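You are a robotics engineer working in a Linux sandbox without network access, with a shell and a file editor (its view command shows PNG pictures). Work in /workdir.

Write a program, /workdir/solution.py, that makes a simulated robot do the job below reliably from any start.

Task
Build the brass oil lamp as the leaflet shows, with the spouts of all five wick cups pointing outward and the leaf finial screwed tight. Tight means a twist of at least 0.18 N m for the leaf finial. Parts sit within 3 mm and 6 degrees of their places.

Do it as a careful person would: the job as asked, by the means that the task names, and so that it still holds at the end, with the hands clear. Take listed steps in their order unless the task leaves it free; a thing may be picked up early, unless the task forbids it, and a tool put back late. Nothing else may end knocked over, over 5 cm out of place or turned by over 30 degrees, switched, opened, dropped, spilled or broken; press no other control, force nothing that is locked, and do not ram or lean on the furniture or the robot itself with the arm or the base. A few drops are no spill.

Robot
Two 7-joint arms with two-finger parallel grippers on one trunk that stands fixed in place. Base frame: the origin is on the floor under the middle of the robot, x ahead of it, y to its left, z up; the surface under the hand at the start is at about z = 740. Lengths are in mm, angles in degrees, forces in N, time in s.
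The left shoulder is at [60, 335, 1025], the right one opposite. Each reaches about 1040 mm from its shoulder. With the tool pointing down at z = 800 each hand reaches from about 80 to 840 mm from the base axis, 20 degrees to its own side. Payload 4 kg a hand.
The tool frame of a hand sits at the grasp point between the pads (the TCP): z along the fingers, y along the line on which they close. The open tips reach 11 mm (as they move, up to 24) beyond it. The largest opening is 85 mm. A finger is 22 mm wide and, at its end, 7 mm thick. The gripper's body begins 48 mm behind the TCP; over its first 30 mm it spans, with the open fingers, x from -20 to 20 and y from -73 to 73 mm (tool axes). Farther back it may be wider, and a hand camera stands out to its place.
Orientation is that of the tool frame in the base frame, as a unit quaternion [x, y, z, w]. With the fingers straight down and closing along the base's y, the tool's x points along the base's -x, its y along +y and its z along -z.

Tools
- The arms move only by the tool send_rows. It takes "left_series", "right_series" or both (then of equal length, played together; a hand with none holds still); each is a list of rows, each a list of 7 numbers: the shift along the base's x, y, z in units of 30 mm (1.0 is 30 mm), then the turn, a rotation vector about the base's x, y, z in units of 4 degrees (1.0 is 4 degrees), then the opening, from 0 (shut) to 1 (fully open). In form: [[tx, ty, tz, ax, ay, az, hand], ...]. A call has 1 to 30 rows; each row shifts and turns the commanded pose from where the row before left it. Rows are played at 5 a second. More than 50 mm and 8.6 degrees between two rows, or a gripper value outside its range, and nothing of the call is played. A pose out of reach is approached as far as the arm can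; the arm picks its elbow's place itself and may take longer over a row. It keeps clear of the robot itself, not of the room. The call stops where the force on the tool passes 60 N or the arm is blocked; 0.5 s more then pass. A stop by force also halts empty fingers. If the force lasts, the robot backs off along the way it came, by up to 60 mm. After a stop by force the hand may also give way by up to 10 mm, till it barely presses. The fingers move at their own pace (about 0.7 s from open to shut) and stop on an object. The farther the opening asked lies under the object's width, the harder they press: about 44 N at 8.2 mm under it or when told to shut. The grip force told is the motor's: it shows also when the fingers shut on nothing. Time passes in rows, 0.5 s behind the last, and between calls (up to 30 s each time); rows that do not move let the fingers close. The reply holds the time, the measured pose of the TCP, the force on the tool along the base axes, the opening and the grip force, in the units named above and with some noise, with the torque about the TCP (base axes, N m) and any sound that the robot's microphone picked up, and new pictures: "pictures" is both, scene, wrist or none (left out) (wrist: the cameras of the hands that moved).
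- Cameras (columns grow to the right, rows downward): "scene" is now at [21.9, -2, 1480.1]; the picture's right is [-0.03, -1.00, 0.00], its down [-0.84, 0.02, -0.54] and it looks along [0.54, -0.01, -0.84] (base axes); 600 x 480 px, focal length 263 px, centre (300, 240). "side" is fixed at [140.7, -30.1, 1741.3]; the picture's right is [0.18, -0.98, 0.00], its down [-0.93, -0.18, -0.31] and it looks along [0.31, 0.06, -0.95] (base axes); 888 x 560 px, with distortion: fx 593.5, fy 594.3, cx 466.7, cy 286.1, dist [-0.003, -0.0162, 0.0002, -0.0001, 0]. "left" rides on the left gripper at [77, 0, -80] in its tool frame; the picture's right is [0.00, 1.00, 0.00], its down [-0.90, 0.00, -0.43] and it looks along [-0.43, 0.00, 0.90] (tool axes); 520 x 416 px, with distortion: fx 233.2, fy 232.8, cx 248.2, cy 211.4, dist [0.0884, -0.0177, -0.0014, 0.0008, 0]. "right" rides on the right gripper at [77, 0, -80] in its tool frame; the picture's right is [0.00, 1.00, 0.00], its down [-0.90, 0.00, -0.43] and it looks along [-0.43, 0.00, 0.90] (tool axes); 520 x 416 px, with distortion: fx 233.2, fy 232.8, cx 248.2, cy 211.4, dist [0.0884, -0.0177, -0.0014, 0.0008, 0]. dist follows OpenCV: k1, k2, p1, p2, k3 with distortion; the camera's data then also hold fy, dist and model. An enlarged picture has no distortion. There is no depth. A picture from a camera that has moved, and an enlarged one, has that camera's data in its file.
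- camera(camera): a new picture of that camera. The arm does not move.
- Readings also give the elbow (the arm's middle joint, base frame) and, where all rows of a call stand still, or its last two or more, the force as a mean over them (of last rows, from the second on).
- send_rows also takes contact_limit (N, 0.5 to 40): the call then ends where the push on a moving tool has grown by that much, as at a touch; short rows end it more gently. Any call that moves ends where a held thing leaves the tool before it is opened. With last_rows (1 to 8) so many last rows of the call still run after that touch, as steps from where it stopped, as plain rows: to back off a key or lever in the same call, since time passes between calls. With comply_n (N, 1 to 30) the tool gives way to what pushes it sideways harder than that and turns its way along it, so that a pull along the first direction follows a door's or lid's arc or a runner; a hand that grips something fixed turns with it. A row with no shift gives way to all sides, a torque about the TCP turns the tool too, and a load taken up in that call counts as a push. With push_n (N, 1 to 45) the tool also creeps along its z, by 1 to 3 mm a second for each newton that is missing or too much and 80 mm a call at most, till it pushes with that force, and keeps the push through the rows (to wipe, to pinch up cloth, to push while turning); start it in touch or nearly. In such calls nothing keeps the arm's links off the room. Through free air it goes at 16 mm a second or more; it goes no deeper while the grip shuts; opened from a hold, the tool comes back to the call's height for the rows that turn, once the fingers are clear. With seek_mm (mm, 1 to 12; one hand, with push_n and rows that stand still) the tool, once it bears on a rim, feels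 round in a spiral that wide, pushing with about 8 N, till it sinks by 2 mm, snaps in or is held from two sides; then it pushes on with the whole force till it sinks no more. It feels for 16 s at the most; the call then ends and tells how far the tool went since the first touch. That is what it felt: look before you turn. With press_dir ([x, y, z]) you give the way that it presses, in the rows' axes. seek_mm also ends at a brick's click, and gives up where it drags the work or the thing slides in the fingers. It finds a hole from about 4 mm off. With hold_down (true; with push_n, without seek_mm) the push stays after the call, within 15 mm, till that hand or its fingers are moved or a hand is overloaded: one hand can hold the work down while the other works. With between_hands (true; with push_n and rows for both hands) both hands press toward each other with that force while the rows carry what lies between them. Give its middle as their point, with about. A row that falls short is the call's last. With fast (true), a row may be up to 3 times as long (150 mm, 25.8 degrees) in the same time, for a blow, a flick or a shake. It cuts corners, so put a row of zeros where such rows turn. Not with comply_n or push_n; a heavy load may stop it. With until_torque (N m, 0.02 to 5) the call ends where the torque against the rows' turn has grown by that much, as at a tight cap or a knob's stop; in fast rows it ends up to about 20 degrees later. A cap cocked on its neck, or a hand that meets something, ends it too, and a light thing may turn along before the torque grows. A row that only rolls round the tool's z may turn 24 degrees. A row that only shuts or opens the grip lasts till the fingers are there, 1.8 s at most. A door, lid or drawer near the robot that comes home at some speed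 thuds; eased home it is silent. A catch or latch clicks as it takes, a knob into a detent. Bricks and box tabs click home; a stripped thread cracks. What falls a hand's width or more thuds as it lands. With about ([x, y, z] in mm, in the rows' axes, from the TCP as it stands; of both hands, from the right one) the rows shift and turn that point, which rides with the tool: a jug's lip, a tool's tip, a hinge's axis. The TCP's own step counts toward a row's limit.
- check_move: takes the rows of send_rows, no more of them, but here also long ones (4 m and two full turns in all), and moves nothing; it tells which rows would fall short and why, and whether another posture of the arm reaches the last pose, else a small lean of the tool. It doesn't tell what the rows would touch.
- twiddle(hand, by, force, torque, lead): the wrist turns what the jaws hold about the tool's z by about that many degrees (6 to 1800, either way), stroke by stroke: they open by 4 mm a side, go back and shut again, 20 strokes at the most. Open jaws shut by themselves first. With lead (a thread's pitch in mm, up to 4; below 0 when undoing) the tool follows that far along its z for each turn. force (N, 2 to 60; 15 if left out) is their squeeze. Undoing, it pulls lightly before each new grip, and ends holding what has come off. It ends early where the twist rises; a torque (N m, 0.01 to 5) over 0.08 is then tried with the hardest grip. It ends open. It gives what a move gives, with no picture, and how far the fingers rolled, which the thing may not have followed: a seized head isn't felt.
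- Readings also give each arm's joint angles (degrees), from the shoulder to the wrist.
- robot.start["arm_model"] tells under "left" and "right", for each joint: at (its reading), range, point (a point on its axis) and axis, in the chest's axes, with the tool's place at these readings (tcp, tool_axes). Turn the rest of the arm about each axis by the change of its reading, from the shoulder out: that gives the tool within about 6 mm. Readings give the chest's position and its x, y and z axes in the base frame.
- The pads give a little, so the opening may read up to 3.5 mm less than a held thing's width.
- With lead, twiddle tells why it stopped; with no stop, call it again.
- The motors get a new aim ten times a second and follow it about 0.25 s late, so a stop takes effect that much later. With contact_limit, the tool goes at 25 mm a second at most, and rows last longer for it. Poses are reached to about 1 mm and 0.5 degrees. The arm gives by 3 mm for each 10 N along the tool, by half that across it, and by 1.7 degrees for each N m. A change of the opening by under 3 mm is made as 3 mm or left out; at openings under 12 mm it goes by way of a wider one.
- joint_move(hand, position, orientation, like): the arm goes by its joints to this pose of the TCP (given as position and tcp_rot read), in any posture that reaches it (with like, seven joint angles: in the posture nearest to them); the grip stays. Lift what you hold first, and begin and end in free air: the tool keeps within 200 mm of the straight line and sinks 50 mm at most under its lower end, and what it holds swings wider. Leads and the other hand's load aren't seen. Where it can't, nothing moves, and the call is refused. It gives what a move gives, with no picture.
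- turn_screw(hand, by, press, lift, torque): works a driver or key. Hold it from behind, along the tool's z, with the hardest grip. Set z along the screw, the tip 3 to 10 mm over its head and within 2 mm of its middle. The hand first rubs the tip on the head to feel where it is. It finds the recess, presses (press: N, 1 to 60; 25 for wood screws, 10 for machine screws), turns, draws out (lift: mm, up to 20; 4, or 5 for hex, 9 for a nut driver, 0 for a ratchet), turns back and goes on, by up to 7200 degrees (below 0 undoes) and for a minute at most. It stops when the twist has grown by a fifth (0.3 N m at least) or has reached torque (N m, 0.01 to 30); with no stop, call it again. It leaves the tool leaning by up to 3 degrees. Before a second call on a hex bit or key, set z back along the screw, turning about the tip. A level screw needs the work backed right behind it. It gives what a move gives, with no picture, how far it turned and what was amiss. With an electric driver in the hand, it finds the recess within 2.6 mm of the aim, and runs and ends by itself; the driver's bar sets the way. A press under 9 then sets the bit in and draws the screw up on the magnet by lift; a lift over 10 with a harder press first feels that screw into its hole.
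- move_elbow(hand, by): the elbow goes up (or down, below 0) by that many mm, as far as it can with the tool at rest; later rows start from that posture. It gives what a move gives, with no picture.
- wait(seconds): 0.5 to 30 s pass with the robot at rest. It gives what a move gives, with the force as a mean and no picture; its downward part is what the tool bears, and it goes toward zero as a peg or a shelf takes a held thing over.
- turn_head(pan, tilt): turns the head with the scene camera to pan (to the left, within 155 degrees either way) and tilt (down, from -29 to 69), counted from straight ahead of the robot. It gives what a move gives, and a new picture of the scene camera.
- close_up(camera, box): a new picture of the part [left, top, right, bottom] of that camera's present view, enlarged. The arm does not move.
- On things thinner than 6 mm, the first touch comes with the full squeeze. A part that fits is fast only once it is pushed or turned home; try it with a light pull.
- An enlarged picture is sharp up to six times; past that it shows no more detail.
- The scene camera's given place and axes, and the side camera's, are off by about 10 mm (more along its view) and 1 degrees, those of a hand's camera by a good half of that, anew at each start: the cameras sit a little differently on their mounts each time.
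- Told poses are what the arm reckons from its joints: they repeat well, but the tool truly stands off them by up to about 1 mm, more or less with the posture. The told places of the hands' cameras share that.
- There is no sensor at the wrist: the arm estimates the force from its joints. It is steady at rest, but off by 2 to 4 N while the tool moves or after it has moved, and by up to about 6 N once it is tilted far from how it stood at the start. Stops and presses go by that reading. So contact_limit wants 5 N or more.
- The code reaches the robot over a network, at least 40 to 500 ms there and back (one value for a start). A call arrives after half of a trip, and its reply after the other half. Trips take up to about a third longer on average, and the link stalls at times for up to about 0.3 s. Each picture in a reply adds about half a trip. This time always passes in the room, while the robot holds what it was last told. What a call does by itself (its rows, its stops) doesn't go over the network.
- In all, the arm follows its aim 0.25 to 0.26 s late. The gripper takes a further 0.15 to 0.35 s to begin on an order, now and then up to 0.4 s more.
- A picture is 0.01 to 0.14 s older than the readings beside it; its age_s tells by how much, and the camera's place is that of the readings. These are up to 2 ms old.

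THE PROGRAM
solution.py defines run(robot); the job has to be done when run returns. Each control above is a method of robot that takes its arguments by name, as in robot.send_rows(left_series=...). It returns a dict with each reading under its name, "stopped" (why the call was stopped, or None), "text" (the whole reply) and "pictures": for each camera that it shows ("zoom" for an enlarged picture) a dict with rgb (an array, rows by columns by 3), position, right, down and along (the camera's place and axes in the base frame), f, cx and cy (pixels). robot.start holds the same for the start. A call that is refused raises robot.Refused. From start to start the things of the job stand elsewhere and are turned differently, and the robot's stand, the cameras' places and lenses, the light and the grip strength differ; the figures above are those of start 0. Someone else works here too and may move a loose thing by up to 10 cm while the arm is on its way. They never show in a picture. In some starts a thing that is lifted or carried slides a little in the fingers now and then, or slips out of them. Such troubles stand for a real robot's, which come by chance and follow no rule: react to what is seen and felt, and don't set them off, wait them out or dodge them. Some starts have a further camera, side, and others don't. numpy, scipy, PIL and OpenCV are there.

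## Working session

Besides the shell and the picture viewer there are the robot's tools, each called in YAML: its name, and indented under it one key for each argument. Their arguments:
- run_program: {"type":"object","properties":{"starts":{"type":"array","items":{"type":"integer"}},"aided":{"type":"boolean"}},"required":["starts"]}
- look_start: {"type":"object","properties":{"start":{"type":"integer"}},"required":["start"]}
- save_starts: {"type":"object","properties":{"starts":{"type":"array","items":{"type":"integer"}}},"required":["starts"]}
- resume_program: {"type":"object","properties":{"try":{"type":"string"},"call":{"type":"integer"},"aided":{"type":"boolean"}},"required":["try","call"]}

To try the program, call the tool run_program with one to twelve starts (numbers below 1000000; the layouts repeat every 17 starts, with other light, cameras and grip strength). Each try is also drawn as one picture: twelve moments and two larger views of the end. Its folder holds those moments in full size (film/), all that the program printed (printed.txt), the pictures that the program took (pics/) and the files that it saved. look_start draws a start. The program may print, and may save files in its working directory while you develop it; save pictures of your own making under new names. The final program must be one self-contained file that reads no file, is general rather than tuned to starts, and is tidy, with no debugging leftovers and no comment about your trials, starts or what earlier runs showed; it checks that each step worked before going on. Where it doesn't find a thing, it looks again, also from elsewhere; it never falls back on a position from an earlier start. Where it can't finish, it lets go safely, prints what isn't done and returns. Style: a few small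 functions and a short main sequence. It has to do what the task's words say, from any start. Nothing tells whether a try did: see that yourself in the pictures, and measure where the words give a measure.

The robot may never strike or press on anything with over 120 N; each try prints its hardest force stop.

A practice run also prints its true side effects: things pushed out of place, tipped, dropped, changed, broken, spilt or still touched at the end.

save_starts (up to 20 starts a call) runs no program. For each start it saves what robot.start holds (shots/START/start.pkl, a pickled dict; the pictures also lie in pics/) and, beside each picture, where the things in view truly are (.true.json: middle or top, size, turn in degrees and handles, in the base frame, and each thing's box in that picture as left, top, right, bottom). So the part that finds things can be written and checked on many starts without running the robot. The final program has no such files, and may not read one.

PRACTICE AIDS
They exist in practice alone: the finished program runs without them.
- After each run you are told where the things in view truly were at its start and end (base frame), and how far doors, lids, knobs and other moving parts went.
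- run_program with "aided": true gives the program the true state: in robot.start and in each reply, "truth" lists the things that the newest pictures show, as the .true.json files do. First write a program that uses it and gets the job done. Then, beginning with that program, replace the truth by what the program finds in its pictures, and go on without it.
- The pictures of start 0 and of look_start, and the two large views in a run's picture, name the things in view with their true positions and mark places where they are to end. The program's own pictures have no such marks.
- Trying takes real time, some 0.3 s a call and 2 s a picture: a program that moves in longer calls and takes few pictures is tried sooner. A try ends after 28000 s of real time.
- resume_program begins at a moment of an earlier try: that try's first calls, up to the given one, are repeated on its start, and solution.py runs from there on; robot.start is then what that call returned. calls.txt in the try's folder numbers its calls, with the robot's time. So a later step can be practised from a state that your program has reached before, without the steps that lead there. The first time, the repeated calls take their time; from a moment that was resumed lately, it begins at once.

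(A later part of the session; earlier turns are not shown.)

```bash
cd /workdir; cat src/a_geometry.py src/b_shapes.py
```

```text
"""Builds the brass oil lamp.

Every part is found by laying its model on the edges in the hand cameras' pictures. A part that lies or leans is
first stood up on the felt. Each is measured again in the hand, guided down to its seat, and checked there.
Poses are 4 x 4 matrices; lengths are in mm, angles in degrees.
"""
from dataclasses import dataclass
from itertools import product

import cv2
import numpy as np
from numpy.linalg import inv, norm
from scipy.optimize import least_squares
from scipy.spatial.transform import Rotation

ORIGIN, UP = np.zeros(3), np.array([0.0, 0.0, 1.0])
TABLE, FELT = 740.0, 750.0          # heights of the table top and of the board on it
BOARD = np.array([150.0, 380.0])    # half the board's depth and width
TRAVEL = 1035.0                     # height of the TCP at which hand and load clear the lamp
HOVER = 65.0                        # height over a grasp from which the hand has its last look


class Trouble(Exception):
    """A step did not work."""


# ---------------------------------------------------------------- geometry

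def unit(v):
    return v / np.maximum(norm(v, axis=-1, keepdims=True), 1e-9)


def heading(degrees):
    return np.array([np.cos(np.radians(degrees)), np.sin(np.radians(degrees)), 0.0])


def bearing(v):
    return np.degrees(np.arctan2(v[1], v[0]))


def wrap(degrees):
    return (degrees + 180) % 360 - 180


def nudge(x):
    """The pose made of the shift x[:3] and the rotation vector x[3:6]."""
    T = np.eye(4)
    T[:3, :3], T[:3, 3] = cv2.Rodrigues(np.radians(np.array(x[3:6], float)))[0], x[:3]
    return T


def pose(position=ORIGIN, yaw=0.0, tilt=0.0, spin=0.0):
    """A pose whose z leans by tilt toward yaw, spun about that z."""
    return nudge([*position, 0, 0, yaw]) @ nudge([0, 0, 0, 0, tilt, 0]) @ nudge([0, 0, 0, 0, 0, spin])


def tool_pose(position, yaw, tilt=0.0):
    """The tool pointing down with its camera toward yaw, and its wrist leaning that way by tilt."""
    return pose(position, yaw, 180 + tilt, 180)


def carry(T, points):
    return np.asarray(points) @ T[:3, :3].T + T[:3, 3]


def shifted(T, by):
    return pose(by) @ T


def lean(T):
    return np.degrees(np.arccos(np.clip(T[2, 2], -1, 1)))


def apart(a, b):
    """The level distance between two points."""
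    return norm((np.asarray(a) - b)[..., :2], axis=-1)


# ---------------------------------------------------------------- the parts

class Shape:
    """A solid of turned bodies and flat plates; z runs up its axis from the middle of its base."""

    def __init__(self, bodies, plates=(), spout=0.0, step=1.2):
        self.step, self.spout = step, spout
        bodies = [(np.array(profile, float), centre) for profile, centre in bodies]
        self.rims = np.vstack([r for body in bodies for r in self._circles(*body)]
                              + [r for plate in plates for r in self._plate(*plate)])
        self.flanks = np.vstack([f for body in bodies for f in self._flanks(*body)])
        points, ahead = self._flare(self.rims[:, :3]), self._flare(self.rims[:, :3] + 0.1 * self.rims[:, 3:6])
        self.rims[:, :3], self.rims[:, 3:6] = points, unit(ahead - points)
        self.radius, self.height = apart(points, ORIGIN).max(), points[:, 2].max()
        self.middle = UP * (self.height + points[:, 2].min()) / 2
        self.cloud = np.vstack([points[::3]] + [f[4:] + f[1] * UP + f[0] * heading(a)
                                                for f in self.flanks[::4] for a in range(0, 360, 30)])
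        across = np.arange(-self.radius - 2, self.radius + 2, 0.5) + 0.25
        self.solid = np.zeros((len(across), len(across), int(2 * self.height) + 8), bool)
        for profile, centre in bodies:
            section = np.zeros((2 * len(across), self.solid.shape[2]), np.uint8)
            cv2.fillPoly(section, [np.int32(profile[:, ::-1] * 16 + [28, -4])], 1, shift=3)
            self.solid |= (section > 0)[np.int32(2 * np.hypot(across[:, None] - centre[0], across - centre[1]))]

    def _spaced(self, a, b):
        n = max(1, round(norm(b - a) / self.step))
        return a + (b - a) * (np.arange(n)[:, None] + 0.5) / n

    def _circles(self, profile, centre):
        """Rows of point, direction, the normals of the two faces that meet there, and whether they make a crease."""
        normals = unit(np.roll(profile, -1, 0) - profile)[:, ::-1] * [1, -1]
        for (r, z), before, after in zip(profile, np.roll(normals, 1, 0), normals):
            out = heading_rows(np.linspace(0, 2 * np.pi, int(2 * np.pi * r / self.step), endpoint=False))
            yield np.c_[centre + r * out + z * UP, np.cross(UP, out), before[0] * out + before[1] * UP,
                        after[0] * out + after[1] * UP, np.full(len(out), before @ after < 0.76)]

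    def _plate(self, corners, half, place):
        corners, R = np.c_[corners, np.zeros(len(corners))], place[:3, :3]
        for (a, b), face in product(zip(corners, np.roll(corners, -1, 0)), (UP, -UP)):
            points, along = carry(place, self._spaced(a, b) + half * face), unit(b - a)
            yield np.c_[points, np.tile([*R @ along, *R @ face, *R @ np.cross(along, UP), 1], (len(points), 1))]

    def _flanks(self, profile, centre):
        """Rows of radius, height, slope and centre along a body's outer faces."""
        for a, b in zip(profile, np.roll(profile, -1, 0)):
            if b[1] > a[1]:
                places = self._spaced(a, b)
                yield np.c_[places, np.tile([*unit(b - a), *centre], (len(places), 1))]

    def _flare(self, points):
        """Draws a cup's wall out into its spout, along x."""
        angle = np.abs(np.degrees(np.arctan2(points[:, 1], points[:, 0])))
        grow = self.spout * np.interp(angle, *SPOUT) * np.interp(points[:, 2], [16, 30], [0, 1])
        return points + grow[:, None] * unit(points * [1, 1, 0])

    def outline(self, eye):
        """The edge points that show from eye, and the edges' directions there."""
        point, along, before, after = np.split(self.rims[:, :12], 4, axis=1)
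        facing = [((eye - point) * n).sum(1) > 0 for n in (before, after)]
        keep = (facing[0] != facing[1]) | (facing[0] & (self.rims[:, 12] > 0))
        found = [(point[keep], along[keep], unit(before + after)[keep])]
        r, z, dr, dz, centre = np.split(self.flanks, [1, 2, 3, 4], axis=1)
        cosine = (r - dr / dz * (z - eye[2]))[:, 0] / (apart(eye, centre) + 1e-9)
        for side in (1, -1):
            out = heading_rows(np.radians(bearing((eye - centre).T)) + side * np.arccos(np.clip(cosine, -1, 1)))
            rows = self._flare(r * out + z * UP) + centre, dr * out + dz * UP, dz * out - dr * UP
            found.append([row[np.abs(cosine) < 1] for row in rows])
        point, along, outward = map(np.vstack, zip(*found))
        steps = np.geomspace(0.6, 2 * self.radius + self.height, 36)[:, None, None]
        cells = np.int32(2 * (point + 0.9 * outward + steps * unit(eye - point) + [self.radius + 2, self.radius + 2, 2]))
        cells = np.clip(cells, 0, np.array(self.solid.shape) - 1)
        free = ~self.solid[cells[..., 0], cells[..., 1], cells[..., 2]].any(0)
        return point[free], along[free]


def heading_rows(radians):
    return np.c_[np.cos(radians), np.sin(radians), np.zeros(len(radians))]


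# Profiles as (radius, height), anticlockwise.
BORE = [(4.5, 1.2), (5.7, 0)]
ROD_END = [(4, 192.2), (2.8, 194), (0, 194)]
PROFILE = dict(
    foot=[(0, 0), (60, 0), (60, 4), (40, 15), (17, 26), (17, 30), (4, 30)] + ROD_END,
    tall=BORE + [(17, 0), (17, 3.5), (10, 8), (10, 12), (17.5, 22), (17.5, 30), (11, 43), (15, 47), (15, 50), (4.5, 50)],
    short=BORE + [(14.5, 0), (14.5, 3), (8.5, 7), (8.5, 12), (13.5, 20), (13.5, 28), (9, 35), (12, 40), (4.5, 40)],
    bead=BORE + [(10.5, 0), (13.4, 4), (13.4, 12), (10.5, 16), (4.5, 16)],
    saucer=BORE + [(14, 0), (32, 2), (42, 12), (40.7, 12.3), (31, 4), (12, 2), (12, 26), (4.5, 26)],
    cup=[(0, 10), (3.4, 10), (3.4, 1), (4.5, 0), (11, 0), (11, 3), (8, 6), (8, 11.5), (19.5, 19), (20.7, 23), (21, 30),
         (19.7, 30), (19, 23), (17, 19.5), (10, 15), (0, 14)],
    finial=[(0, 12), (4, 12), (4, 1.2), (5.3, 0), (13, 0), (13, 9), (9, 15), (4.5, 20), (0, 20)],
    hub=BORE + [(16.5, 0), (16.5, 6), (14, 8), (14, 20), (4.5, 20)],
    seat=[(0, 0), (11, 0), (11, 6), (3, 6), (3, 13.5), (2, 16), (0, 16)])
SPOUT = [0, 3, 10, 20, 30, 42], [1, 0.93, 0.62, 0.26, 0.06, 0]     # the spout's share of its length, by angle
LEAF = [(4, 20), (13.5, 26), (15.3, 34), (9, 46), (0, 56), (-9, 46), (-15.3, 34), (-13.5, 26), (-4, 20)]
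ARM = [(16, -4), (52, -4), (52, 4), (16, 4)]
PEGS = [pose(62 * heading(a), a) for a in range(0, 360, 72)]


def model(name):
    if name == "bracket":
        return Shape([(PROFILE["hub"], ORIGIN)] + [(PROFILE["seat"], peg[:3, 3]) for peg in PEGS],
                     [(ARM, 2.5, pose(3.5 * UP, a)) for a in range(0, 360, 72)], step=1.8)
    if name == "finial":
        return Shape([(PROFILE[name], ORIGIN)], [(LEAF, 2.5, nudge([0, 0, 0, 90, 0, 0]))])
    if name == "tip":
        return Shape([([(0, 170), (4, 170)] + ROD_END, ORIGIN)], step=0.6)
    return Shape([(PROFILE[name], ORIGIN)], spout=8.0 * (name == "cup"), step={"foot": 2.5, "saucer": 1.8}.get(name, 1.2))


SHAPE = {name: model(name) for name in ("foot", "tip", "seat", "tall", "bracket", "cup", "short", "saucer", "bead", "finial")}


@dataclass
class Kind:
    title: str
    count: int
    seat: float         # height of its base on the lamp, over the foot's base
    width: float        # across the band by which it is held
    band: tuple         # that band's lower and upper end
    rests: dict         # the leans in which it comes to rest: the spins that look different in each


KINDS = dict(
    tall=Kind("tall baluster", 1, 30, 35, (22, 30), {0: [0], 90: [0], 180: [0]}),
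    bracket=Kind("five-armed bracket", 1, 80, 28, (9, 20), {0: range(0, 72, 4)}),
    cup=Kind("wick cup", 5, 86, 42, (26, 30), {0: range(0, 360, 20), 65: range(30, 360, 60), 180: range(0, 360, 30)}),
    short=Kind("short baluster", 1, 100, 27, (20, 28), {0: [0], 92: [0], 180: [0]}),
    saucer=Kind("drip saucer", 1, 140, 24, (12, 26), {0: [0], 18: [0]}),
    bead=Kind("fluted bead", 1, 166, 27, (4, 12), {0: [0], 35: [0], 90: [0], 145: [0], 180: [0]}),
    finial=Kind("leaf finial", 1, 182, 31, (31, 36), {0: range(0, 180, 15), 92: [90], 102: [90]}))


@dataclass(eq=False)
class Part:
    kind: str
    T: np.ndarray
    score: float = 0.0
    fitted: bool = False

    @property
    def middle(self):
        return carry(self.T, SHAPE[self.kind].middle)

    @property
    def cloud(self):
        return carry(self.T, SHAPE[self.kind].cloud)
```

```bash
cd /workdir; cat src/c_vision.py
```

```text
# ---------------------------------------------------------------- seeing

def crossing(tensor, normal):
    """How much more the colour changes along normal than at right angles to it."""
    (xx, xy, yy), (nx, ny) = np.moveaxis(tensor, -1, 0), np.moveaxis(normal, -1, 0)
    along = np.maximum(xx * nx * nx + 2 * xy * nx * ny + yy * ny * ny, 0)
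    return np.maximum(np.sqrt(along) - np.sqrt(np.maximum(xx + yy - along, 0)), 0)


class View:
    """An enlarged picture, its camera's pose and the colour edges in it."""

    def __init__(self, picture, mount=np.eye(4)):
        self.told = np.eye(4)
        self.told[:3] = np.array([picture[key] for key in ("right", "down", "along", "position")]).T
        self.camera = self.told @ mount
        self.f, self.centre = picture["f"], np.array([picture["cx"], picture["cy"]]) - 0.5
        self.rgb = cv2.GaussianBlur(np.float32(picture["rgb"]), (0, 0), 1.0)
        self.size = np.array(self.rgb.shape[1::-1])
        gx, gy = (cv2.Sobel(self.rgb, -1, *order, scale=1 / 8) for order in ((1, 0), (0, 1)))
        self.tensor = np.dstack([(gx * gx).sum(2), (gx * gy).sum(2), (gy * gy).sum(2)])
        self.maps = None

    def pixels(self, points, T=np.eye(4)):
        q = carry(inv(self.camera) @ T, points)
        return self.f * q[..., :2] / q[..., 2:] + self.centre

    def on_plane(self, pixel, point, normal=UP):
        """Where a pixel's ray meets a plane."""
        ray, eye = self.camera[:3, :3] @ [*(pixel - self.centre), self.f], self.camera[:3, 3]
        return eye + ray * ((point - eye) @ normal) / (ray @ normal)

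    def scale(self, point):
        """Pixels per millimetre at a point."""
        return self.f / carry(inv(self.camera), point)[2]

    def colours(self, points):
        at = np.float32(self.pixels(points))
        at[carry(inv(self.camera), points)[..., 2] < 1] = -9
        return cv2.remap(self.rgb, at, None, cv2.INTER_LINEAR)

    def edges(self, shape, T):
        """A model's edge points in this picture: in the part's frame, as pixels, and their normals."""
        points, along = shape.outline(carry(inv(T), self.camera[:3, 3]))
        at = self.pixels(points, T)
        normals = unit(self.pixels(points + 0.2 * along, T) - at)[:, ::-1] * [1, -1]
        inside = ((at > 3) & (at < self.size - 4)).all(1)
        return points[inside], at[inside], normals[inside]

    def match(self, at, normals, spread):
        """For each edge point of a model, the shift along its normal to the likeliest edge, and how well that fits."""
        if not len(at):
            return np.zeros(0), np.zeros(0)
        offsets = np.arange(-int(2.5 * spread) - 3, int(2.5 * spread) + 4)
        grid = np.float32(at[:, None] + offsets[:, None] * normals[:, None])
        strength = crossing(cv2.remap(self.tensor, grid, None, cv2.INTER_LINEAR), normals[:, None])
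        before, here, after = strength[:, :-2], strength[:, 1:-1], strength[:, 2:]
        peak = (here > before) & (here >= after)
        shift = offsets[1:-1] + peak * 0.5 * (before - after) / np.minimum(before - 2 * here + after, -1e-6)
        fit = peak * here ** 2 / (here ** 2 + 4.0 ** 2) * np.exp(-0.5 * (shift / spread) ** 2)
        return (fit ** 3 * shift).sum(1) / ((fit ** 3).sum(1) + 1e-12), fit.max(1)

    def edge_maps(self, scale):
        """At half size, for twelve directions, how surely a sharp edge of that direction is near."""
        if self.maps is None:
            maps = []
            for angle in range(0, 180, 15):
                strength = crossing(self.tensor, np.float32(heading(angle)[:2]))
                sharp = np.maximum(strength - cv2.GaussianBlur(strength, (0, 0), 3.0), 0)
                near = cv2.dilate(sharp ** 2 / (sharp ** 2 + 2.0 ** 2), np.ones((3, 3)))
                maps.append(cv2.GaussianBlur(near, (0, 0), max(0.5 * scale, 1.0))[::2, ::2])
            self.maps = np.array(maps)
        return self.maps

    def slide(self, shape, T, reach, normal=UP):
        """Shifts a model in a plane, by up to reach, to where it meets the most edges; gives a score and the pose."""
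        middle = carry(T, shape.middle)
        _, at, normals = self.edges(shape, T)
        if len(at) < 15:
            return 0.0, T
        maps, thin = self.edge_maps(self.scale(middle)), 1 + len(at) // 130
        steps = np.arange(-int(reach * self.scale(middle) / 2), int(reach * self.scale(middle) / 2) + 1)
        column, row = (np.clip(np.int32(at[::thin, i, None] / 2 + 0.5) + steps, 0, maps.shape[2 - i] - 1) for i in (0, 1))
        layer = np.int32(np.round(bearing(normals[::thin].T) / 15)) % 12
        support = maps.ravel()[((layer[:, None] * maps.shape[1] + row) * maps.shape[2])[:, :, None] + column[:, None]].mean(0)
        down, right = np.unravel_index(support.argmax(), support.shape)
        place = self.on_plane(self.pixels(middle) + 2 * steps[[right, down]], middle, normal)
        return support.max() * (len(at) * shape.step / 300) ** 0.25, shifted(T, place - middle)


def align(scene, slack, spreads=(1.3, 0.9, 0.6, 0.4, 0.3)):
    """Finds the x, each within about its slack, that lays scene(x), a list of (view, shape, pose), on the edges.

    Gives x, and for each entry of the scene how well its edge points fit.
    """
    slack, x = np.array(slack, float), np.zeros(len(slack))
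    for spread in np.repeat(spreads, 2):
        found, fits = [], []
        for view, shape, T in scene(x):
            points, at, normals = view.edges(shape, T)
            scale = view.scale(carry(T, shape.middle))
            shift, fit = view.match(at, normals, max(spread * scale, 1.2))
            found.append((points, at + shift[:, None] * normals, normals / scale))
            fits.append(fit)

        def misfit(x):
            return np.concatenate([((view.pixels(points, T) - target) * normals).sum(1)
                                   for (view, _, T), (points, target, normals) in zip(scene(x), found)])

        error = misfit(x)
        slopes = np.array([misfit(x + 0.01 * d) - error for d in np.eye(len(x))]) / 0.01
        weighted = slopes * np.concatenate(fits) / spread ** 2
        x -= 1.3 * np.linalg.solve(weighted @ slopes.T + np.diag(slack ** -2), weighted @ error + x / slack ** 2)
    return x, fits


def refine(view, kind, T, slack=(3, 3, 1.5, 3, 3, 5), axes=np.eye(4)):
    """Fits a part's pose to a picture; slack counts along and about the given axes."""
    shape, pivot = SHAPE[kind], axes.copy()
    pivot[:3, 3] = carry(T, shape.middle)
    seen = inv(pivot) @ T
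    x, (fit,) = align(lambda x: [(view, shape, pivot @ nudge(x) @ seen)], slack)
    return Part(kind, pivot @ nudge(x) @ seen, fit.sum() / max(len(fit), 15))


def resting_poses(kind, place, floor):
    """The ways in which a part may lie with its middle over a place."""
    shape = SHAPE[kind]
    for tilt, spins in KINDS[kind].rests.items():
        for yaw, spin in product(range(0, 360, 15 if 60 < tilt < 120 else 30) if tilt % 180 else [0], spins):
            T = pose([*place[:2], 0], yaw, tilt, spin) @ pose(-shape.middle)
            yield shifted(T, UP * (floor - carry(T, shape.cloud)[:, 2].min()))


def recognise(view, place, floor, kinds, reach=20):
    """The part near a place that explains the picture best."""
    trials = []
    for kind in kinds:
        tried = [view.slide(SHAPE[kind], T, reach) for T in resting_poses(kind, place, floor)]
        trials += [(score, kind, T) for score, T in sorted(tried, key=lambda t: -t[0])[:4]]
    trials.sort(key=lambda t: -t[0])
    parts = [refine(view, kind, T, (3, 3, 3, 6, 6, 10)) for _, kind, T in trials[:8]]
    return max(parts, key=lambda p: evidence(view, p))


def evidence(view, part):
    return part.score * (len(view.edges(SHAPE[part.kind], part.T)[0]) * SHAPE[part.kind].step / 300) ** 0.25


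def busy_spots(view):
    """Places on the table where edges of all directions meet, the strongest first."""
    scale = view.scale(view.on_plane(view.size / 2, FELT * UP))
    power = view.tensor[..., :1] + view.tensor[..., 2:]
    xx, xy, yy = cv2.split(cv2.GaussianBlur(view.tensor / (power + 10.0 ** 2), (0, 0), 9 * scale))
    busy = (xx + yy) / 2 - np.hypot((xx - yy) / 2, xy)
    peaks = np.argwhere((busy == cv2.dilate(busy, np.ones((int(18 * scale),) * 2))) & (busy > 0.03))
    return [view.on_plane(p[::-1], (FELT + 12) * UP) for p in sorted(peaks, key=lambda p: -busy[tuple(p)])]
```

```bash
cd /workdir; cat src/d_arm.py src/e_bench.py
```

```text
# ---------------------------------------------------------------- the arms

UPPER_ARM, FOREARM, HAND = 420.8, 314.4, 309.5
CAMERA = np.array([[0, -0.9028, -0.43, 77], [1, 0, 0, 0], [0, -0.43, 0.9028, -80], [0, 0, 0, 1]])
PARKED = [0, -38, 0, 100, 0, 100, 0]
SWIVELS = np.arange(-48, 49, 8)


class Arm:
    """One arm with its gripper and camera."""

    def __init__(self, robot, side):
        self.robot, self.side, self.sign = robot, side, 1 if side == "left" else -1
        self.shoulder = np.array([60, 335 * self.sign, 1025.0])
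        self.mount = np.eye(4)          # how the camera truly sits, against its told place
        self.aim = 85.0                 # the opening asked for
        self.wall = 375.0               # the elbow and the wrist stay on this side of the window sill
        self.read(robot.start)

    def read(self, reply):
        self.T = pose(reply[self.side + "_position"])
        self.T[:3, :3] = Rotation.from_quat(reply[self.side + "_tcp_rot"]).as_matrix()
        self.joints, self.width = np.array(reply[self.side + "_joint angles"]), reply[self.side + "_opening"]
        self.force = np.array(reply[self.side + "_ft_force"])
        return reply["stopped"]

    def posture(self, T, near=None):
        """The cost and the joint angles of the best posture, elbow up, that reaches a pose."""
        wrist = T[:3, 3] - HAND * T[:3, 2]
        span, way = norm(wrist - self.shoulder), unit(wrist - self.shoulder)
        if not 255 < span < UPPER_ARM + FOREARM - 8:
            return np.inf, None
        along, top = (UPPER_ARM ** 2 - FOREARM ** 2 + span ** 2) / (2 * span), unit(UP - way * way[2])
        upper = along * way + np.sqrt(UPPER_ARM ** 2 - along ** 2) * (
            heading_rows(np.radians(SWIVELS)) @ [top, np.cross(top, way), way])
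        forward = np.where(upper[:, 0] < 0, -1, 1)
        first = np.c_[bearing(upper.T * forward), forward * np.degrees(np.arccos(upper[:, 2] / UPPER_ARM))]
        turn = Rotation.from_euler("ZY", first, degrees=True)
        fore = turn.apply(span * way - upper, inverse=True)
        second = np.c_[bearing(fore.T), np.degrees(np.arccos(fore[:, 2] / FOREARM))]
        turn = (turn * Rotation.from_euler("ZY", second, degrees=True)).inv().as_matrix() @ (T[:3, :3] * [-1, -1, 1])
        third = np.c_[bearing(turn[:, :, 2].T), np.degrees(np.arccos(turn[:, 2, 2].clip(-1, 1))),
                      bearing(turn[:, 2].T * [[-1], [1], [1]])]
        joints = np.c_[first, second, third] * [-self.sign, 1, self.sign, 1, self.sign, 1, self.sign]
        elbow = self.shoulder + upper
        room = np.min([90 - abs(joints[:, 2]), 125 - abs(joints[:, 4]), joints[:, 5] - 12, 112 - joints[:, 5],
                       170 - abs(joints[:, 6]), joints[:, 3] - 12, 142 - joints[:, 3],
                       (self.wall - np.maximum(elbow[:, 1], wrist[1])) / 2,
                       (apart(elbow, [-30, 0, 0]) - 200) / 4], axis=0)
        cost = np.where(room > 0, abs(SWIVELS) / 10 + np.maximum(15 - room, 0) / 2, np.inf)
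        if near is not None:
            cost[abs(joints - near)[:, 4:].max(1) > 75] = np.inf
        return cost.min(), joints[cost.argmin()]

    def gateway(self, T):
        """The cost of reaching a pose; the pose at travelling height from which to go to it, and its joint angles."""
        cost, joints = self.posture(T)
        for pull in range(0, 200, 30) if cost < np.inf else ():
            high = shifted(T, pull * unit((self.shoulder - T[:3, 3]) * [1, 1, 0]))
            high[1:3, 3] = min(high[1, 3], self.wall - 60), max(high[2, 3], TRAVEL)
            more, high_joints = self.posture(high, joints)
            if more < np.inf:
                return cost + more / 3, high, high_joints
        return np.inf, None, None

    def play(self, rows, **options):
        """Sends rows of shift and turn; says why they were stopped, if they were."""
        rows = [[*map(float, np.divide(row, [30, 30, 30, 4, 4, 4])), self.aim / 85] for row in rows]
        for first in range(0, len(rows), 30):
            stopped = self.read(self.robot.send_rows(**{self.side + "_series": rows[first:first + 30]}, **options))
            if stopped:
                return stopped

    def line(self, T, step=30.0, **options):
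        """Goes straight to a pose; says why it stopped, if it did."""
        move = np.r_[T[:3, 3] - self.T[:3, 3], Rotation.from_matrix(T[:3, :3] @ self.T[:3, :3].T).as_rotvec(degrees=True)]
        count = int(max(norm(move[:3]) / step, norm(move[3:]) / 6)) + 1
        return self.play([move / count] * count, **options)

    def go(self, T, step=30.0, within=4.0):
        """Goes straight to a pose through free air."""
        for _ in range(3):
            if self.line(T, step):
                break
            if norm(self.T[:3, 3] - T[:3, 3]) < within:
                return
        if norm(self.T[:3, 3] - T[:3, 3]) > 4:
            raise Trouble(f"the {self.side} hand did not get to its place")

    def rise(self):
        if self.T[2, 3] < TRAVEL - 10:
            high = self.gateway(self.T)[1]
            self.line(shifted(self.T, UP * (TRAVEL - self.T[2, 3])) if high is None else high)

    def swing(self, T, joints):
        try:
            stopped = self.read(self.robot.joint_move(
                hand=self.side, position=T[:3, 3].tolist(), like=[float(j) for j in joints],
                orientation=Rotation.from_matrix(T[:3, :3]).as_quat().tolist()))
        except self.robot.Refused as refusal:
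            stopped = refusal
        if stopped:
            raise Trouble(f"the {self.side} arm could not swing: {stopped}")

    def travel(self, T):
        """Goes to a pose by way of the free air over the lamp."""
        _, high, joints = self.gateway(T)
        if high is None:
            raise Trouble(f"a place is out of the {self.side} arm's reach")
        self.rise()
        self.swing(high, joints)
        if norm(high - T) > 0.5:
            self.go(T)

    def park(self):
        if abs(self.joints - PARKED).max() > 15:
            self.rise()
            T = pose(self.shoulder)
            for bend, length in zip(PARKED[1::2], (UPPER_ARM, FOREARM, HAND)):
                T = T @ pose(tilt=bend) @ pose(length * UP)
            self.swing(T @ pose(spin=180), PARKED)

    def grip(self, opening):
        self.aim = float(opening)
        self.play([np.zeros(6)])

    def look(self, point, radius):
        """An enlarged picture of what lies within a radius of a point."""
        lens = self.robot.start["pictures"][self.side]
        size, q = np.array(lens["rgb"].shape[1::-1]), carry(inv(self.T @ CAMERA @ self.mount), point)
        at = q[:2] / q[2]
        half = size / 2 * np.clip(2 * radius * lens["f"] / q[2] / size[1], 1 / 6, 1)
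        at = np.clip(at * (1 + lens["dist"][0] * (at @ at)) * lens["f"] + [lens["cx"], lens["cy"]], half, size - half)
        return View(self.robot.close_up(camera=self.side, box=[*map(float, np.r_[at - half, at + half])])["pictures"]["zoom"],
                    self.mount)


def viewing_pose(point, yaw, elevation, distance):
    """The tool's pose that shows a point to its camera, clear of the fingers."""
    T = tool_pose(point + distance * pose(yaw=yaw, tilt=90 - elevation)[:3, 2], yaw, 76.5 - elevation)
    return T @ pose(-CAMERA[:3, 3])


# ---------------------------------------------------------------- the bench

MAP = np.mgrid[140:1100:2, -640:760:2]      # x and y of the cells of a plan of the table


def plan_of(views, height):
    """The table from above in the colours of the first view that shows each cell."""
    plan = np.zeros((*MAP.shape[1:], 3), np.float32)
    for view in views[::-1]:
        colours = view.colours(np.dstack([*MAP, np.full(MAP.shape[1:], height)]))
        plan = np.where(colours.min(2, keepdims=True) > 25, colours, plan)
    return plan


def largest_patch(mask, least):
    """The x and y of the cells of a mask's largest patch, which must have an area of least."""
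    mask = cv2.morphologyEx(np.uint8(mask), cv2.MORPH_OPEN, np.ones((7, 7)))
    _, labels, stats, _ = cv2.connectedComponentsWithStats(mask)
    if len(stats) < 2 or 4 * stats[1:, cv2.CC_STAT_AREA].max() < least:
        raise Trouble("the board or the leaflet does not show")
    return np.float32(MAP[:, labels == 1 + stats[1:, cv2.CC_STAT_AREA].argmax()].T)


class Bench:
    """The two arms and what is known of the table."""

    def __init__(self, robot):
        self.robot, self.arms = robot, [Arm(robot, side) for side in ("left", "right")]
        self.board = self.leaflet = self.foot = None
        self.parts = []

    def take(self, arm):
        """Gets the other arm out of this one's way."""
        self.arms[arm is self.arms[0]].park()
        return arm

    def floor(self, points, margin=0.0):
        inside = (abs(carry(inv(self.board), points)[..., :2]) < BOARD + margin).all(-1)
        return np.where(inside, FELT, TABLE)

    def find_board(self, views):
        red, green, blue = cv2.split(plan_of(views, FELT) + 1)
        centre, size, angle = cv2.minAreaRect(largest_patch((red > 1.25 * green) & (green - blue < 0.3 * (red - green)), 1e5))
        if abs(np.sort(size) - 2 * BOARD + 10).max() > 40:
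            raise Trouble("the board does not show whole")
        self.board = pose([*centre, FELT], (angle + 45) % 90 - 45)
        self.arms[0].wall = centre[1] + 420

    def find_leaflet(self, views):
        """Finds the line on which the leaflet stands: the longest side of its patch that faces the board."""
        red, _, blue = cv2.split(plan_of(views, TABLE) + 1)
        beyond = carry(inv(self.board), np.dstack([*MAP, MAP[0]]))[..., 0] - BOARD[0]
        wood = np.median(blue[(beyond > 10) & (beyond < 50) & (blue > 2)])
        cells = largest_patch((blue > 0.68 * red) & (blue > 1.6 * wood) & (beyond > 10) & (beyond < 300), 8000)
        hull = cv2.approxPolyDP(cv2.convexHull(cells), 4, True)[:, 0]
        a, b = max(zip(hull, np.roll(hull, 1, 0)), key=lambda side: (side[1] - side[0])[1])
        self.leaflet = pose([*(a + b) / 2, TABLE], bearing(b - a) - 90)

    def overview(self):
        """Finds the board, the leaflet and, roughly, the lamp's foot with the head camera."""
        for pan, tilt in ((5, 55), (-15, 60), (25, 50)):
            height, width = self.robot.turn_head(pan=pan, tilt=tilt)["pictures"]["scene"]["rgb"].shape[:2]
            box = [0.08 * width, 0.08 * height, 0.92 * width, 0.92 * height]
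            view = View(self.robot.close_up(camera="scene", box=box)["pictures"]["zoom"])
            try:
                self.find_board([view])
                self.find_leaflet([view])
            except Trouble:
                continue
            disc = cv2.getStructuringElement(cv2.MORPH_ELLIPSE, (56, 56))
            bright = cv2.filter2D(plan_of([view], FELT + 10)[..., 1], -1, disc / disc.sum())
            bright[self.floor(np.dstack([*MAP, MAP[0]]), 15) < FELT] = 0
            self.foot = Part("foot", pose([*MAP.reshape(2, -1)[:, bright.argmax()], FELT]))
            return
        raise Trouble("the board does not show")

    def calibrate(self, arm):
        """Fits the seat of a hand's camera, and the foot's place, to views of the foot from three sides."""
        shape, views, yaws = SHAPE["foot"], [], []
        for elevation, distance in ((52, 330), (72, 330), (45, 350)):
            target = carry(self.foot.T, 80 * UP)

            def cost(yaw):
                T = viewing_pose(target, yaw, elevation, distance)
                crowding = sum(max(100 - abs(wrap(yaw - other)), 0) for other in yaws)
                reach, _, joints = arm.gateway(T)
                return reach if joints is None else reach + crowding / 4 + abs(joints - arm.joints).max() / 30

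            yaws.append(min(range(0, 360, 15), key=cost))
            self.take(arm).travel(viewing_pose(target, yaws[-1], elevation, distance))
            view = arm.look(target, 115 if views else 140)
            seen = refine(view, "foot", view.slide(shape, self.foot.T, 40)[1], (10, 10, 10, 2, 2, 0.01))
            if seen.score < 0.35:
                raise Trouble("the lamp's foot is not where it seemed")
            self.foot = Part("foot", pose([*seen.T[:2, 3], FELT]))
            views.append((view, inv(view.camera) @ seen.T))
        marks = np.array([ORIGIN, 190 * UP])

        def misfit(x):
            true = marks + self.foot.T[:3, 3] + [*x[6:], 0]
            gaps = [carry(view.told @ nudge(x) @ seen, marks) - true for view, seen in views]
            return np.r_[np.ravel(gaps), x[:6] / [10, 10, 10, 1, 1, 1]]

        start = least_squares(misfit, np.zeros(8)).x

        def scene(x):
            for view, _ in views:
                view.camera = view.told @ nudge(start + x)
            return [(view, shape, shifted(self.foot.T, [*(start + x)[6:], 0])) for view, _ in views]

        x, fits = align(scene, [2, 2, 2, 0.4, 0.4, 0.4, 2, 2])
        if min(fit.mean() for fit in fits) < 0.3:
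            raise Trouble("the views of the lamp's foot disagree")
        arm.mount, self.foot.T = nudge(start + x), scene(x)[0][2]

    def survey(self, strips=(1.5, 0.5, -0.5, -1.5), side=-90):
        """Looks over the table strip by strip and lists the loose parts."""
        views, found = [], []
        for strip in strips:
            centre = carry(self.board, [0, 240 * strip, 0])
            arm, T = min(((arm, viewing_pose(centre, side * arm.sign, 76.5, 400)) for arm in self.arms),
                         key=lambda option: option[0].gateway(option[1])[0] + apart(option[0].shoulder, centre) / 30)
            self.take(arm).travel(T)
            views.append(arm.look(centre, 235))
            for spot in busy_spots(views[-1]):
                x, y, _ = carry(inv(self.board), spot)
                if abs(y - 240 * strip) > 135 or abs(x) > BOARD[0] + 110 or self.explained(spot, found):
                    continue
                part = recognise(arm.look(spot, 60), spot, self.floor(spot), KINDS)
                if part.score > 0.4:
                    found.append(part)
        self.find_board(views)
        self.find_leaflet(views)
        self.parts = found

    def explained(self, spot, parts):
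        return any(apart(part.cloud, spot).min() < 8 for part in [self.foot] + parts)
```

```bash
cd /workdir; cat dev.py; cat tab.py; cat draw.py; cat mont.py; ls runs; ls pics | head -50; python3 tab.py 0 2
```

```text
import numpy as np, pickle, time
from scipy.spatial.transform import Rotation as Rot
SH={'left':np.array([60,335,1025.]),'right':np.array([60,-335,1025.])}
CAM=np.array([77,0,-80.]); CAMR=np.array([[0,1,0],[-.9028,0,-.43],[-.43,0,.9028]]).T
def pose(r,h): return np.array(r[h+'_position'],float), Rot.from_quat(r[h+'_tcp_rot']).as_matrix()
def frame(yaw,tilt=0):
    """camera side toward yaw; tilt>0: wrist leans toward camera side"""
    return Rot.from_euler('ZY',[yaw,180+tilt],degrees=True).as_matrix()@np.diag([-1,-1,1.])
def angles(R):
    yaw=np.degrees(np.arctan2(R[0,1],-R[1,1])); u=np.array([np.cos(np.radians(yaw)),np.sin(np.radians(yaw)),0])
    return yaw,np.degrees(np.arctan2(-R[:,2]@u,-R[2,2]))
def wrap(a): return (a+180)%360-180
def az(h,p): return np.degrees(np.arctan2(p[1]-SH[h][1],p[0]-SH[h][0]))
class D:
    def __init__(s,robot):
        s.robot=robot; s.r=robot.start; s.open={h:min(1,s.r[h+'_opening']/85) for h in('left','right')}; s.log=[]
    def rows(s,h,rows,**k):
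        s.r=s.robot.send_rows(**{h+'_series':[list(map(float,x)) for x in rows]},**k); return s.r
    def yaw(s,h):
        p,R=pose(s.r,h); y,t=angles(R); j=s.r[h+'_joint angles']
        g=az(h,p)+(-j[6] if h=='left' else -j[6]*SG)
        return g+wrap(y-g),t
    def go(s,h,p=None,yaw=None,tilt=None,o=None,step=40,**k):
        p0,R0=pose(s.r,h); y0,t0=s.yaw(h)
        p=p0 if p is None else np.array(p,float)
        y=y0 if yaw is None else az(h,p)+wrap(yaw-az(h,p)); t=t0 if tilt is None else tilt
        if yaw is not None and abs(wrap(y-y0))<15: y=y0+wrap(y-y0)
        if o is not None: s.open[h]=o/85
        n=int(max(1,np.ceil(np.linalg.norm(p-p0)/step),np.ceil(np.hypot(y-y0,t-t0)/7.5)))
        rows=[]; Rp=R0
        for i in range(1,n+1):
            R=frame(y0+(y-y0)*i/n,t0+(t-t0)*i/n)
            rows.append([*((p-p0)/n/30),*(Rot.from_matrix(R@Rp.T).as_rotvec(degrees=True)/4),s.open[h]]); Rp=R
        for i in range(0,n,30):
            s.rows(h,rows[i:i+30],**k)
            if s.r['stopped']: print('STOP',s.r['stopped']); break
        e=np.linalg.norm(pose(s.r,h)[0]-p)
        if e>3 and not k: print('off by',round(e,1),p.round(),y,t)
        return s.r
    def hop(s,h,p,yaw,tilt,z=1020,**k):
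        p0=pose(s.r,h)[0]
        if p0[2]<z-3: s.go(h,[p0[0],p0[1],z])
        s.go(h,[p[0],p[1],max(z,p[2])],yaw,tilt,**k); s.go(h,p,yaw,tilt)
    def grip(s,h,o):
        s.open[h]=o/85; return s.rows(h,[[0,0,0,0,0,0,o/85]])
    def show(s,h,tag=''):
        r=s.r; print(tag,h[0],r['t'],r[h+'_position'],np.round(s.yaw(h),1),'F',r[h+'_ft_force'],'T',r[h+'_wrist_torque'],'o',r[h+'_opening'],r[h+'_gripper_force'],'j',np.round(r[h+'_joint angles']).astype(int),r['stopped'])
    def zoom(s,h,P,rad,tag=''):
        """close-up round world point P"""
        p,R=pose(s.r,h); c=s.robot.start['pictures'].get(h) or s.cam[h]
        q=(R@CAMR).T@(np.array(P)-p-R@CAM); x=q[:2]/q[2]; x=x*(1+c['dist'][0]*(x@x)+c['dist'][1]*(x@x)**2)
        H,W=c['rgb'].shape[:2]; u=x*c['f']+[c['cx'],c['cy']]; w=min(H/2,max(H/12,rad/q[2]*c['f']))
        hw=np.array([w*W/H,w]); u=np.clip(u,hw,[W,H]-hw)
        r=s.robot.close_up(camera=h,box=[float(v) for v in(*(u-hw),*(u+hw))])
        pic=dict(r['pictures']['zoom'],hand=h,p=p,R=R,tag=tag,truth=r.get('truth'),opening=s.r[h+'_opening']); s.log.append(pic); return pic
    def viewpose(s,P,yaw,el,dist,off=10):
        """tool pose so that P is seen from azimuth yaw/elevation el, off degrees above image centre"""
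        tilt=64.5+off-el; R=frame(yaw,tilt); a,e=np.radians([yaw,el])
        C=np.array(P)+dist*np.array([np.cos(a)*np.cos(e),np.sin(a)*np.cos(e),np.sin(e)])
        return C-R@CAM,yaw,tilt
    def save(s): pickle.dump(s.log,open('log.pkl','wb'))
SG=-1

UP,FORE,HAND=420.8,314.4,309.5
def ik(h,p,R,sw=0.):
    s=1 if h=='left' else -1
    v=np.array(p)-HAND*R[:,2]-SH[h]; d=np.linalg.norm(v)
    if d>UP+FORE-2: return None
    u=v/d; a=(UP**2-FORE**2+d*d)/(2*d); top=np.array([0,0,1.])-u*u[2]; top/=np.linalg.norm(top)
    c,sn=np.cos(np.radians(sw)),np.sin(np.radians(sw))
    e=a*u+np.sqrt(UP**2-a*a)*(c*top+sn*np.cross(top,u))
    az_=np.arctan2(e[1],e[0]); j2=np.arccos(e[2]/UP)
    if e[:2]@u[:2]<0: az_=np.arctan2(-e[1],-e[0]); j2=-j2
    A=Rot.from_euler('ZY',[az_,j2]); f=A.inv().apply(v-e)
    j3=np.arctan2(f[1],f[0]); j4=np.arccos(f[2]/FORE)
    B=A*Rot.from_euler('ZY',[j3,j4]); w=(B.inv()*Rot.from_matrix(R@np.diag([-1,-1,1.]))).as_euler('ZYZ')
    return np.degrees([-s*az_,j2,s*j3,j4,s*w[0],w[1],s*w[2]]),e+SH[h]
def posture(h,p,R):
    best=None
    for sw in range(-60,61,10):
        q=ik(h,p,R,sw)
        if q is None: return None
        j=q[0]; m=min(170-abs(j[6]),112-j[5],j[5]-10,140-j[3],170-abs(j[4]),170-abs(j[2]))
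        c=abs(sw)*.2+max(0,15-m)
        if m>0 and(best is None or c<best[0]): best=(c,j,sw)
    return best
def jg(s,h,p,yaw,tilt):
    R=frame(yaw,tilt); b=posture(h,p,R)
    if b is None: print('no posture',h,np.round(p),yaw,tilt); return False
    try: s.r=s.robot.joint_move(hand=h,position=list(map(float,p)),orientation=Rot.from_matrix(R).as_quat().tolist(),like=[float(v) for v in b[1]])
    except s.robot.Refused as e: print('refused',np.round(p),yaw,tilt,e); return False
    s.like=b[1]; return True
D.jg=jg
def jhop(s,h,p,yaw,tilt,z=1030):
    p=np.array(p,float); p0=pose(s.r,h)[0]
    if posture(h,p,frame(yaw,tilt)) is None: print('unreachable',p.round(),yaw,tilt); return False
    if p0[2]<z-3: s.go(h,[p0[0],p0[1],z])
    for dz in (0,-40,-80):
        if posture(h,[p[0],p[1],max(z+dz,p[2])],frame(yaw,tilt)) is not None: break
    if not s.jg(h,[p[0],p[1],max(z+dz,p[2])],yaw,tilt): return False
    if s.r['stopped']: s.show(h)
    s.go(h,p,yaw,tilt); return True
D.jhop=jhop
import json,glob,sys
for s in [int(a) for a in sys.argv[1:]]:
    th={}
    cams=[]
    for f in sorted(glob.glob(f'shots/{s}/pics/*.true.json')):
        cams.append(f.split('_')[-1].split('.')[0])
        for t in json.load(open(f))['things']:
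            th[(t['name'],tuple(t['centre']))]=t
    print('== start',s,cams)
    for k in sorted(th):
        t=th[k]; print('  %-20s'%t['name'],t['centre'],t['size'],'yaw',t['yaw'],'tilt',t['tilt'],t['foot_top_z'],{a:b for a,b in t.items() if a not in('name','centre','size','yaw','tilt','foot_top_z','box')} or '')
from vis import *
from mont import mont
def overlay(view,items,flip=True,up=1):
    im=np.clip(view.rgb,0,255).astype(np.uint8)
    if up!=1: im=cv2.resize(im,None,fx=up,fy=up,interpolation=cv2.INTER_CUBIC)
    for shape,T in items:
        p,at,n=view.edges(shape,T)
        if not len(p): continue
        s,w=view.match(at,n,max(1.2,.3*view.scale(carry(T,shape.middle))))
        for a,ww in zip(at,w): cv2.circle(im,tuple(np.int32(((a+.5)*up-.5)*8)),8,(0,255,0) if ww>.4 else (0,80,255),-1,shift=3)
    return im[::-1,::-1].copy() if flip else im
import sys
from PIL import Image
def mont(files,out,cols=3,scale=1):
    ims=[Image.open(f).convert('RGB') if isinstance(f,str) else Image.fromarray(f) for f in files]
    ims=[m.resize((int(m.width*scale),int(m.height*scale)),Image.LANCZOS) for m in ims]
    w=max(m.width for m in ims); h=max(m.height for m in ims)
    W=Image.new('RGB',(w*cols,h*((len(ims)+cols-1)//cols)))
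    for i,m in enumerate(ims): W.paste(m,((i%cols)*w,(i//cols)*h))
    W.save(out)
if __name__=='__main__': mont(sys.argv[4:],sys.argv[1],int(sys.argv[2]),float(sys.argv[3]))
002_start1
003_start0
004_start0
005_start0
006_start0
007_start0
008_start6
leaf.png
m.png
m2.png
scenes0.png
scenes1.png
== start 0 ['left', 'right', 'scene', 'side']
  copper drip saucer   [625.0, -230.0, 763.0] [84.0, 80.0, 26.0] yaw -6.0 tilt 0 [750.0, 776.0] 
  five-armed bracket   [646.0, 231.0, 760.0] [140.0, 134.0, 20.0] yaw -179.0 tilt 0 [750.0, 770.0] 
  fluted bead          [451.0, 112.0, 758.0] [27.0, 27.0, 16.0] yaw 35.0 tilt 0 [750.0, 766.0] 
  leaf finial          [501.0, -233.0, 759.0] [31.0, 26.0, 56.0] yaw 118.0 tilt 103 [740.0, 777.0] 
  leaflet              [851.0, -81.0, 873.0] [420.0, 193.0, 265.0] yaw -99.0 tilt 0 [740.0, 1005.0] 
  oil lamp foot        [382.0, -72.0, 847.0] [120.0, 120.0, 194.0] yaw 154.0 tilt 0 [750.0, 944.0] 
  red felt board       [503.0, -45.0, 745.0] [760.0, 300.0, 10.0] yaw -91.0 tilt 0 [740.0, 750.0] 
  short baluster       [307.0, 211.0, 753.0] [29.0, 29.0, 40.0] yaw -75.0 tilt 92 [733.0, 772.0] 
  spouted wick cup     [374.0, -314.0, 765.0] [42.0, 50.0, 30.0] yaw -102.0 tilt 0 [750.0, 780.0] 
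  spouted wick cup     [375.0, -239.0, 765.0] [42.0, 50.0, 30.0] yaw 56.0 tilt 0 [750.0, 780.0] 
  spouted wick cup     [382.0, 121.0, 765.0] [42.0, 50.0, 30.0] yaw -176.0 tilt 0 [750.0, 780.0] 
  spouted wick cup     [476.0, 174.0, 765.0] [42.0, 50.0, 30.0] yaw 160.0 tilt 0 [750.0, 780.0] 
  spouted wick cup     [523.0, -78.0, 765.0] [42.0, 50.0, 30.0] yaw -115.0 tilt 0 [750.0, 780.0] 
  tall baluster        [403.0, 192.0, 775.0] [35.0, 35.0, 50.0] yaw -131.0 tilt 0 [750.0, 800.0] 
== start 2 ['left', 'right', 'scene', 'side']
  copper drip saucer   [526.0, 69.0, 763.0] [84.0, 80.0, 26.0] yaw -38.0 tilt 0 [750.0, 776.0] 
  five-armed bracket   [643.0, 327.0, 760.0] [140.0, 134.0, 20.0] yaw -109.0 tilt 0 [750.0, 770.0] 
  fluted bead          [428.0, 489.0, 748.0] [27.0, 27.0, 16.0] yaw -17.0 tilt 180 [740.0, 756.0] 
  leaf finial          [452.0, -318.0, 753.0] [31.0, 26.0, 56.0] yaw -177.0 tilt 91 [739.0, 766.0] 
  oil lamp foot        [364.0, -9.0, 847.0] [120.0, 120.0, 194.0] yaw -86.0 tilt 0 [750.0, 944.0] 
  red felt board       [505.0, 75.0, 745.0] [760.0, 300.0, 10.0] yaw -90.0 tilt 0 [740.0, 750.0] 
  short baluster       [494.0, 484.0, 753.0] [29.0, 29.0, 40.0] yaw 7.0 tilt 92 [733.0, 772.0] 
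  spouted wick cup     [377.0, 379.0, 765.0] [42.0, 50.0, 30.0] yaw -175.0 tilt 0 [750.0, 780.0] 
  spouted wick cup     [462.0, -176.0, 765.0] [42.0, 50.0, 30.0] yaw -151.0 tilt 0 [750.0, 780.0] 
  spouted wick cup     [605.0, -315.0, 755.0] [42.0, 50.0, 30.0] yaw -178.0 tilt 0 [740.0, 771.0] 
  spouted wick cup     [631.0, 127.0, 765.0] [42.0, 50.0, 30.0] yaw -120.0 tilt 0 [750.0, 780.0] 
  spouted wick cup     [672.0, -37.0, 755.0] [42.0, 50.0, 30.0] yaw 131.0 tilt 0 [740.0, 771.0] 
  tall baluster        [453.0, 306.0, 775.0] [35.0, 35.0, 50.0] yaw -152.0 tilt 0 [750.0, 800.0] 
```

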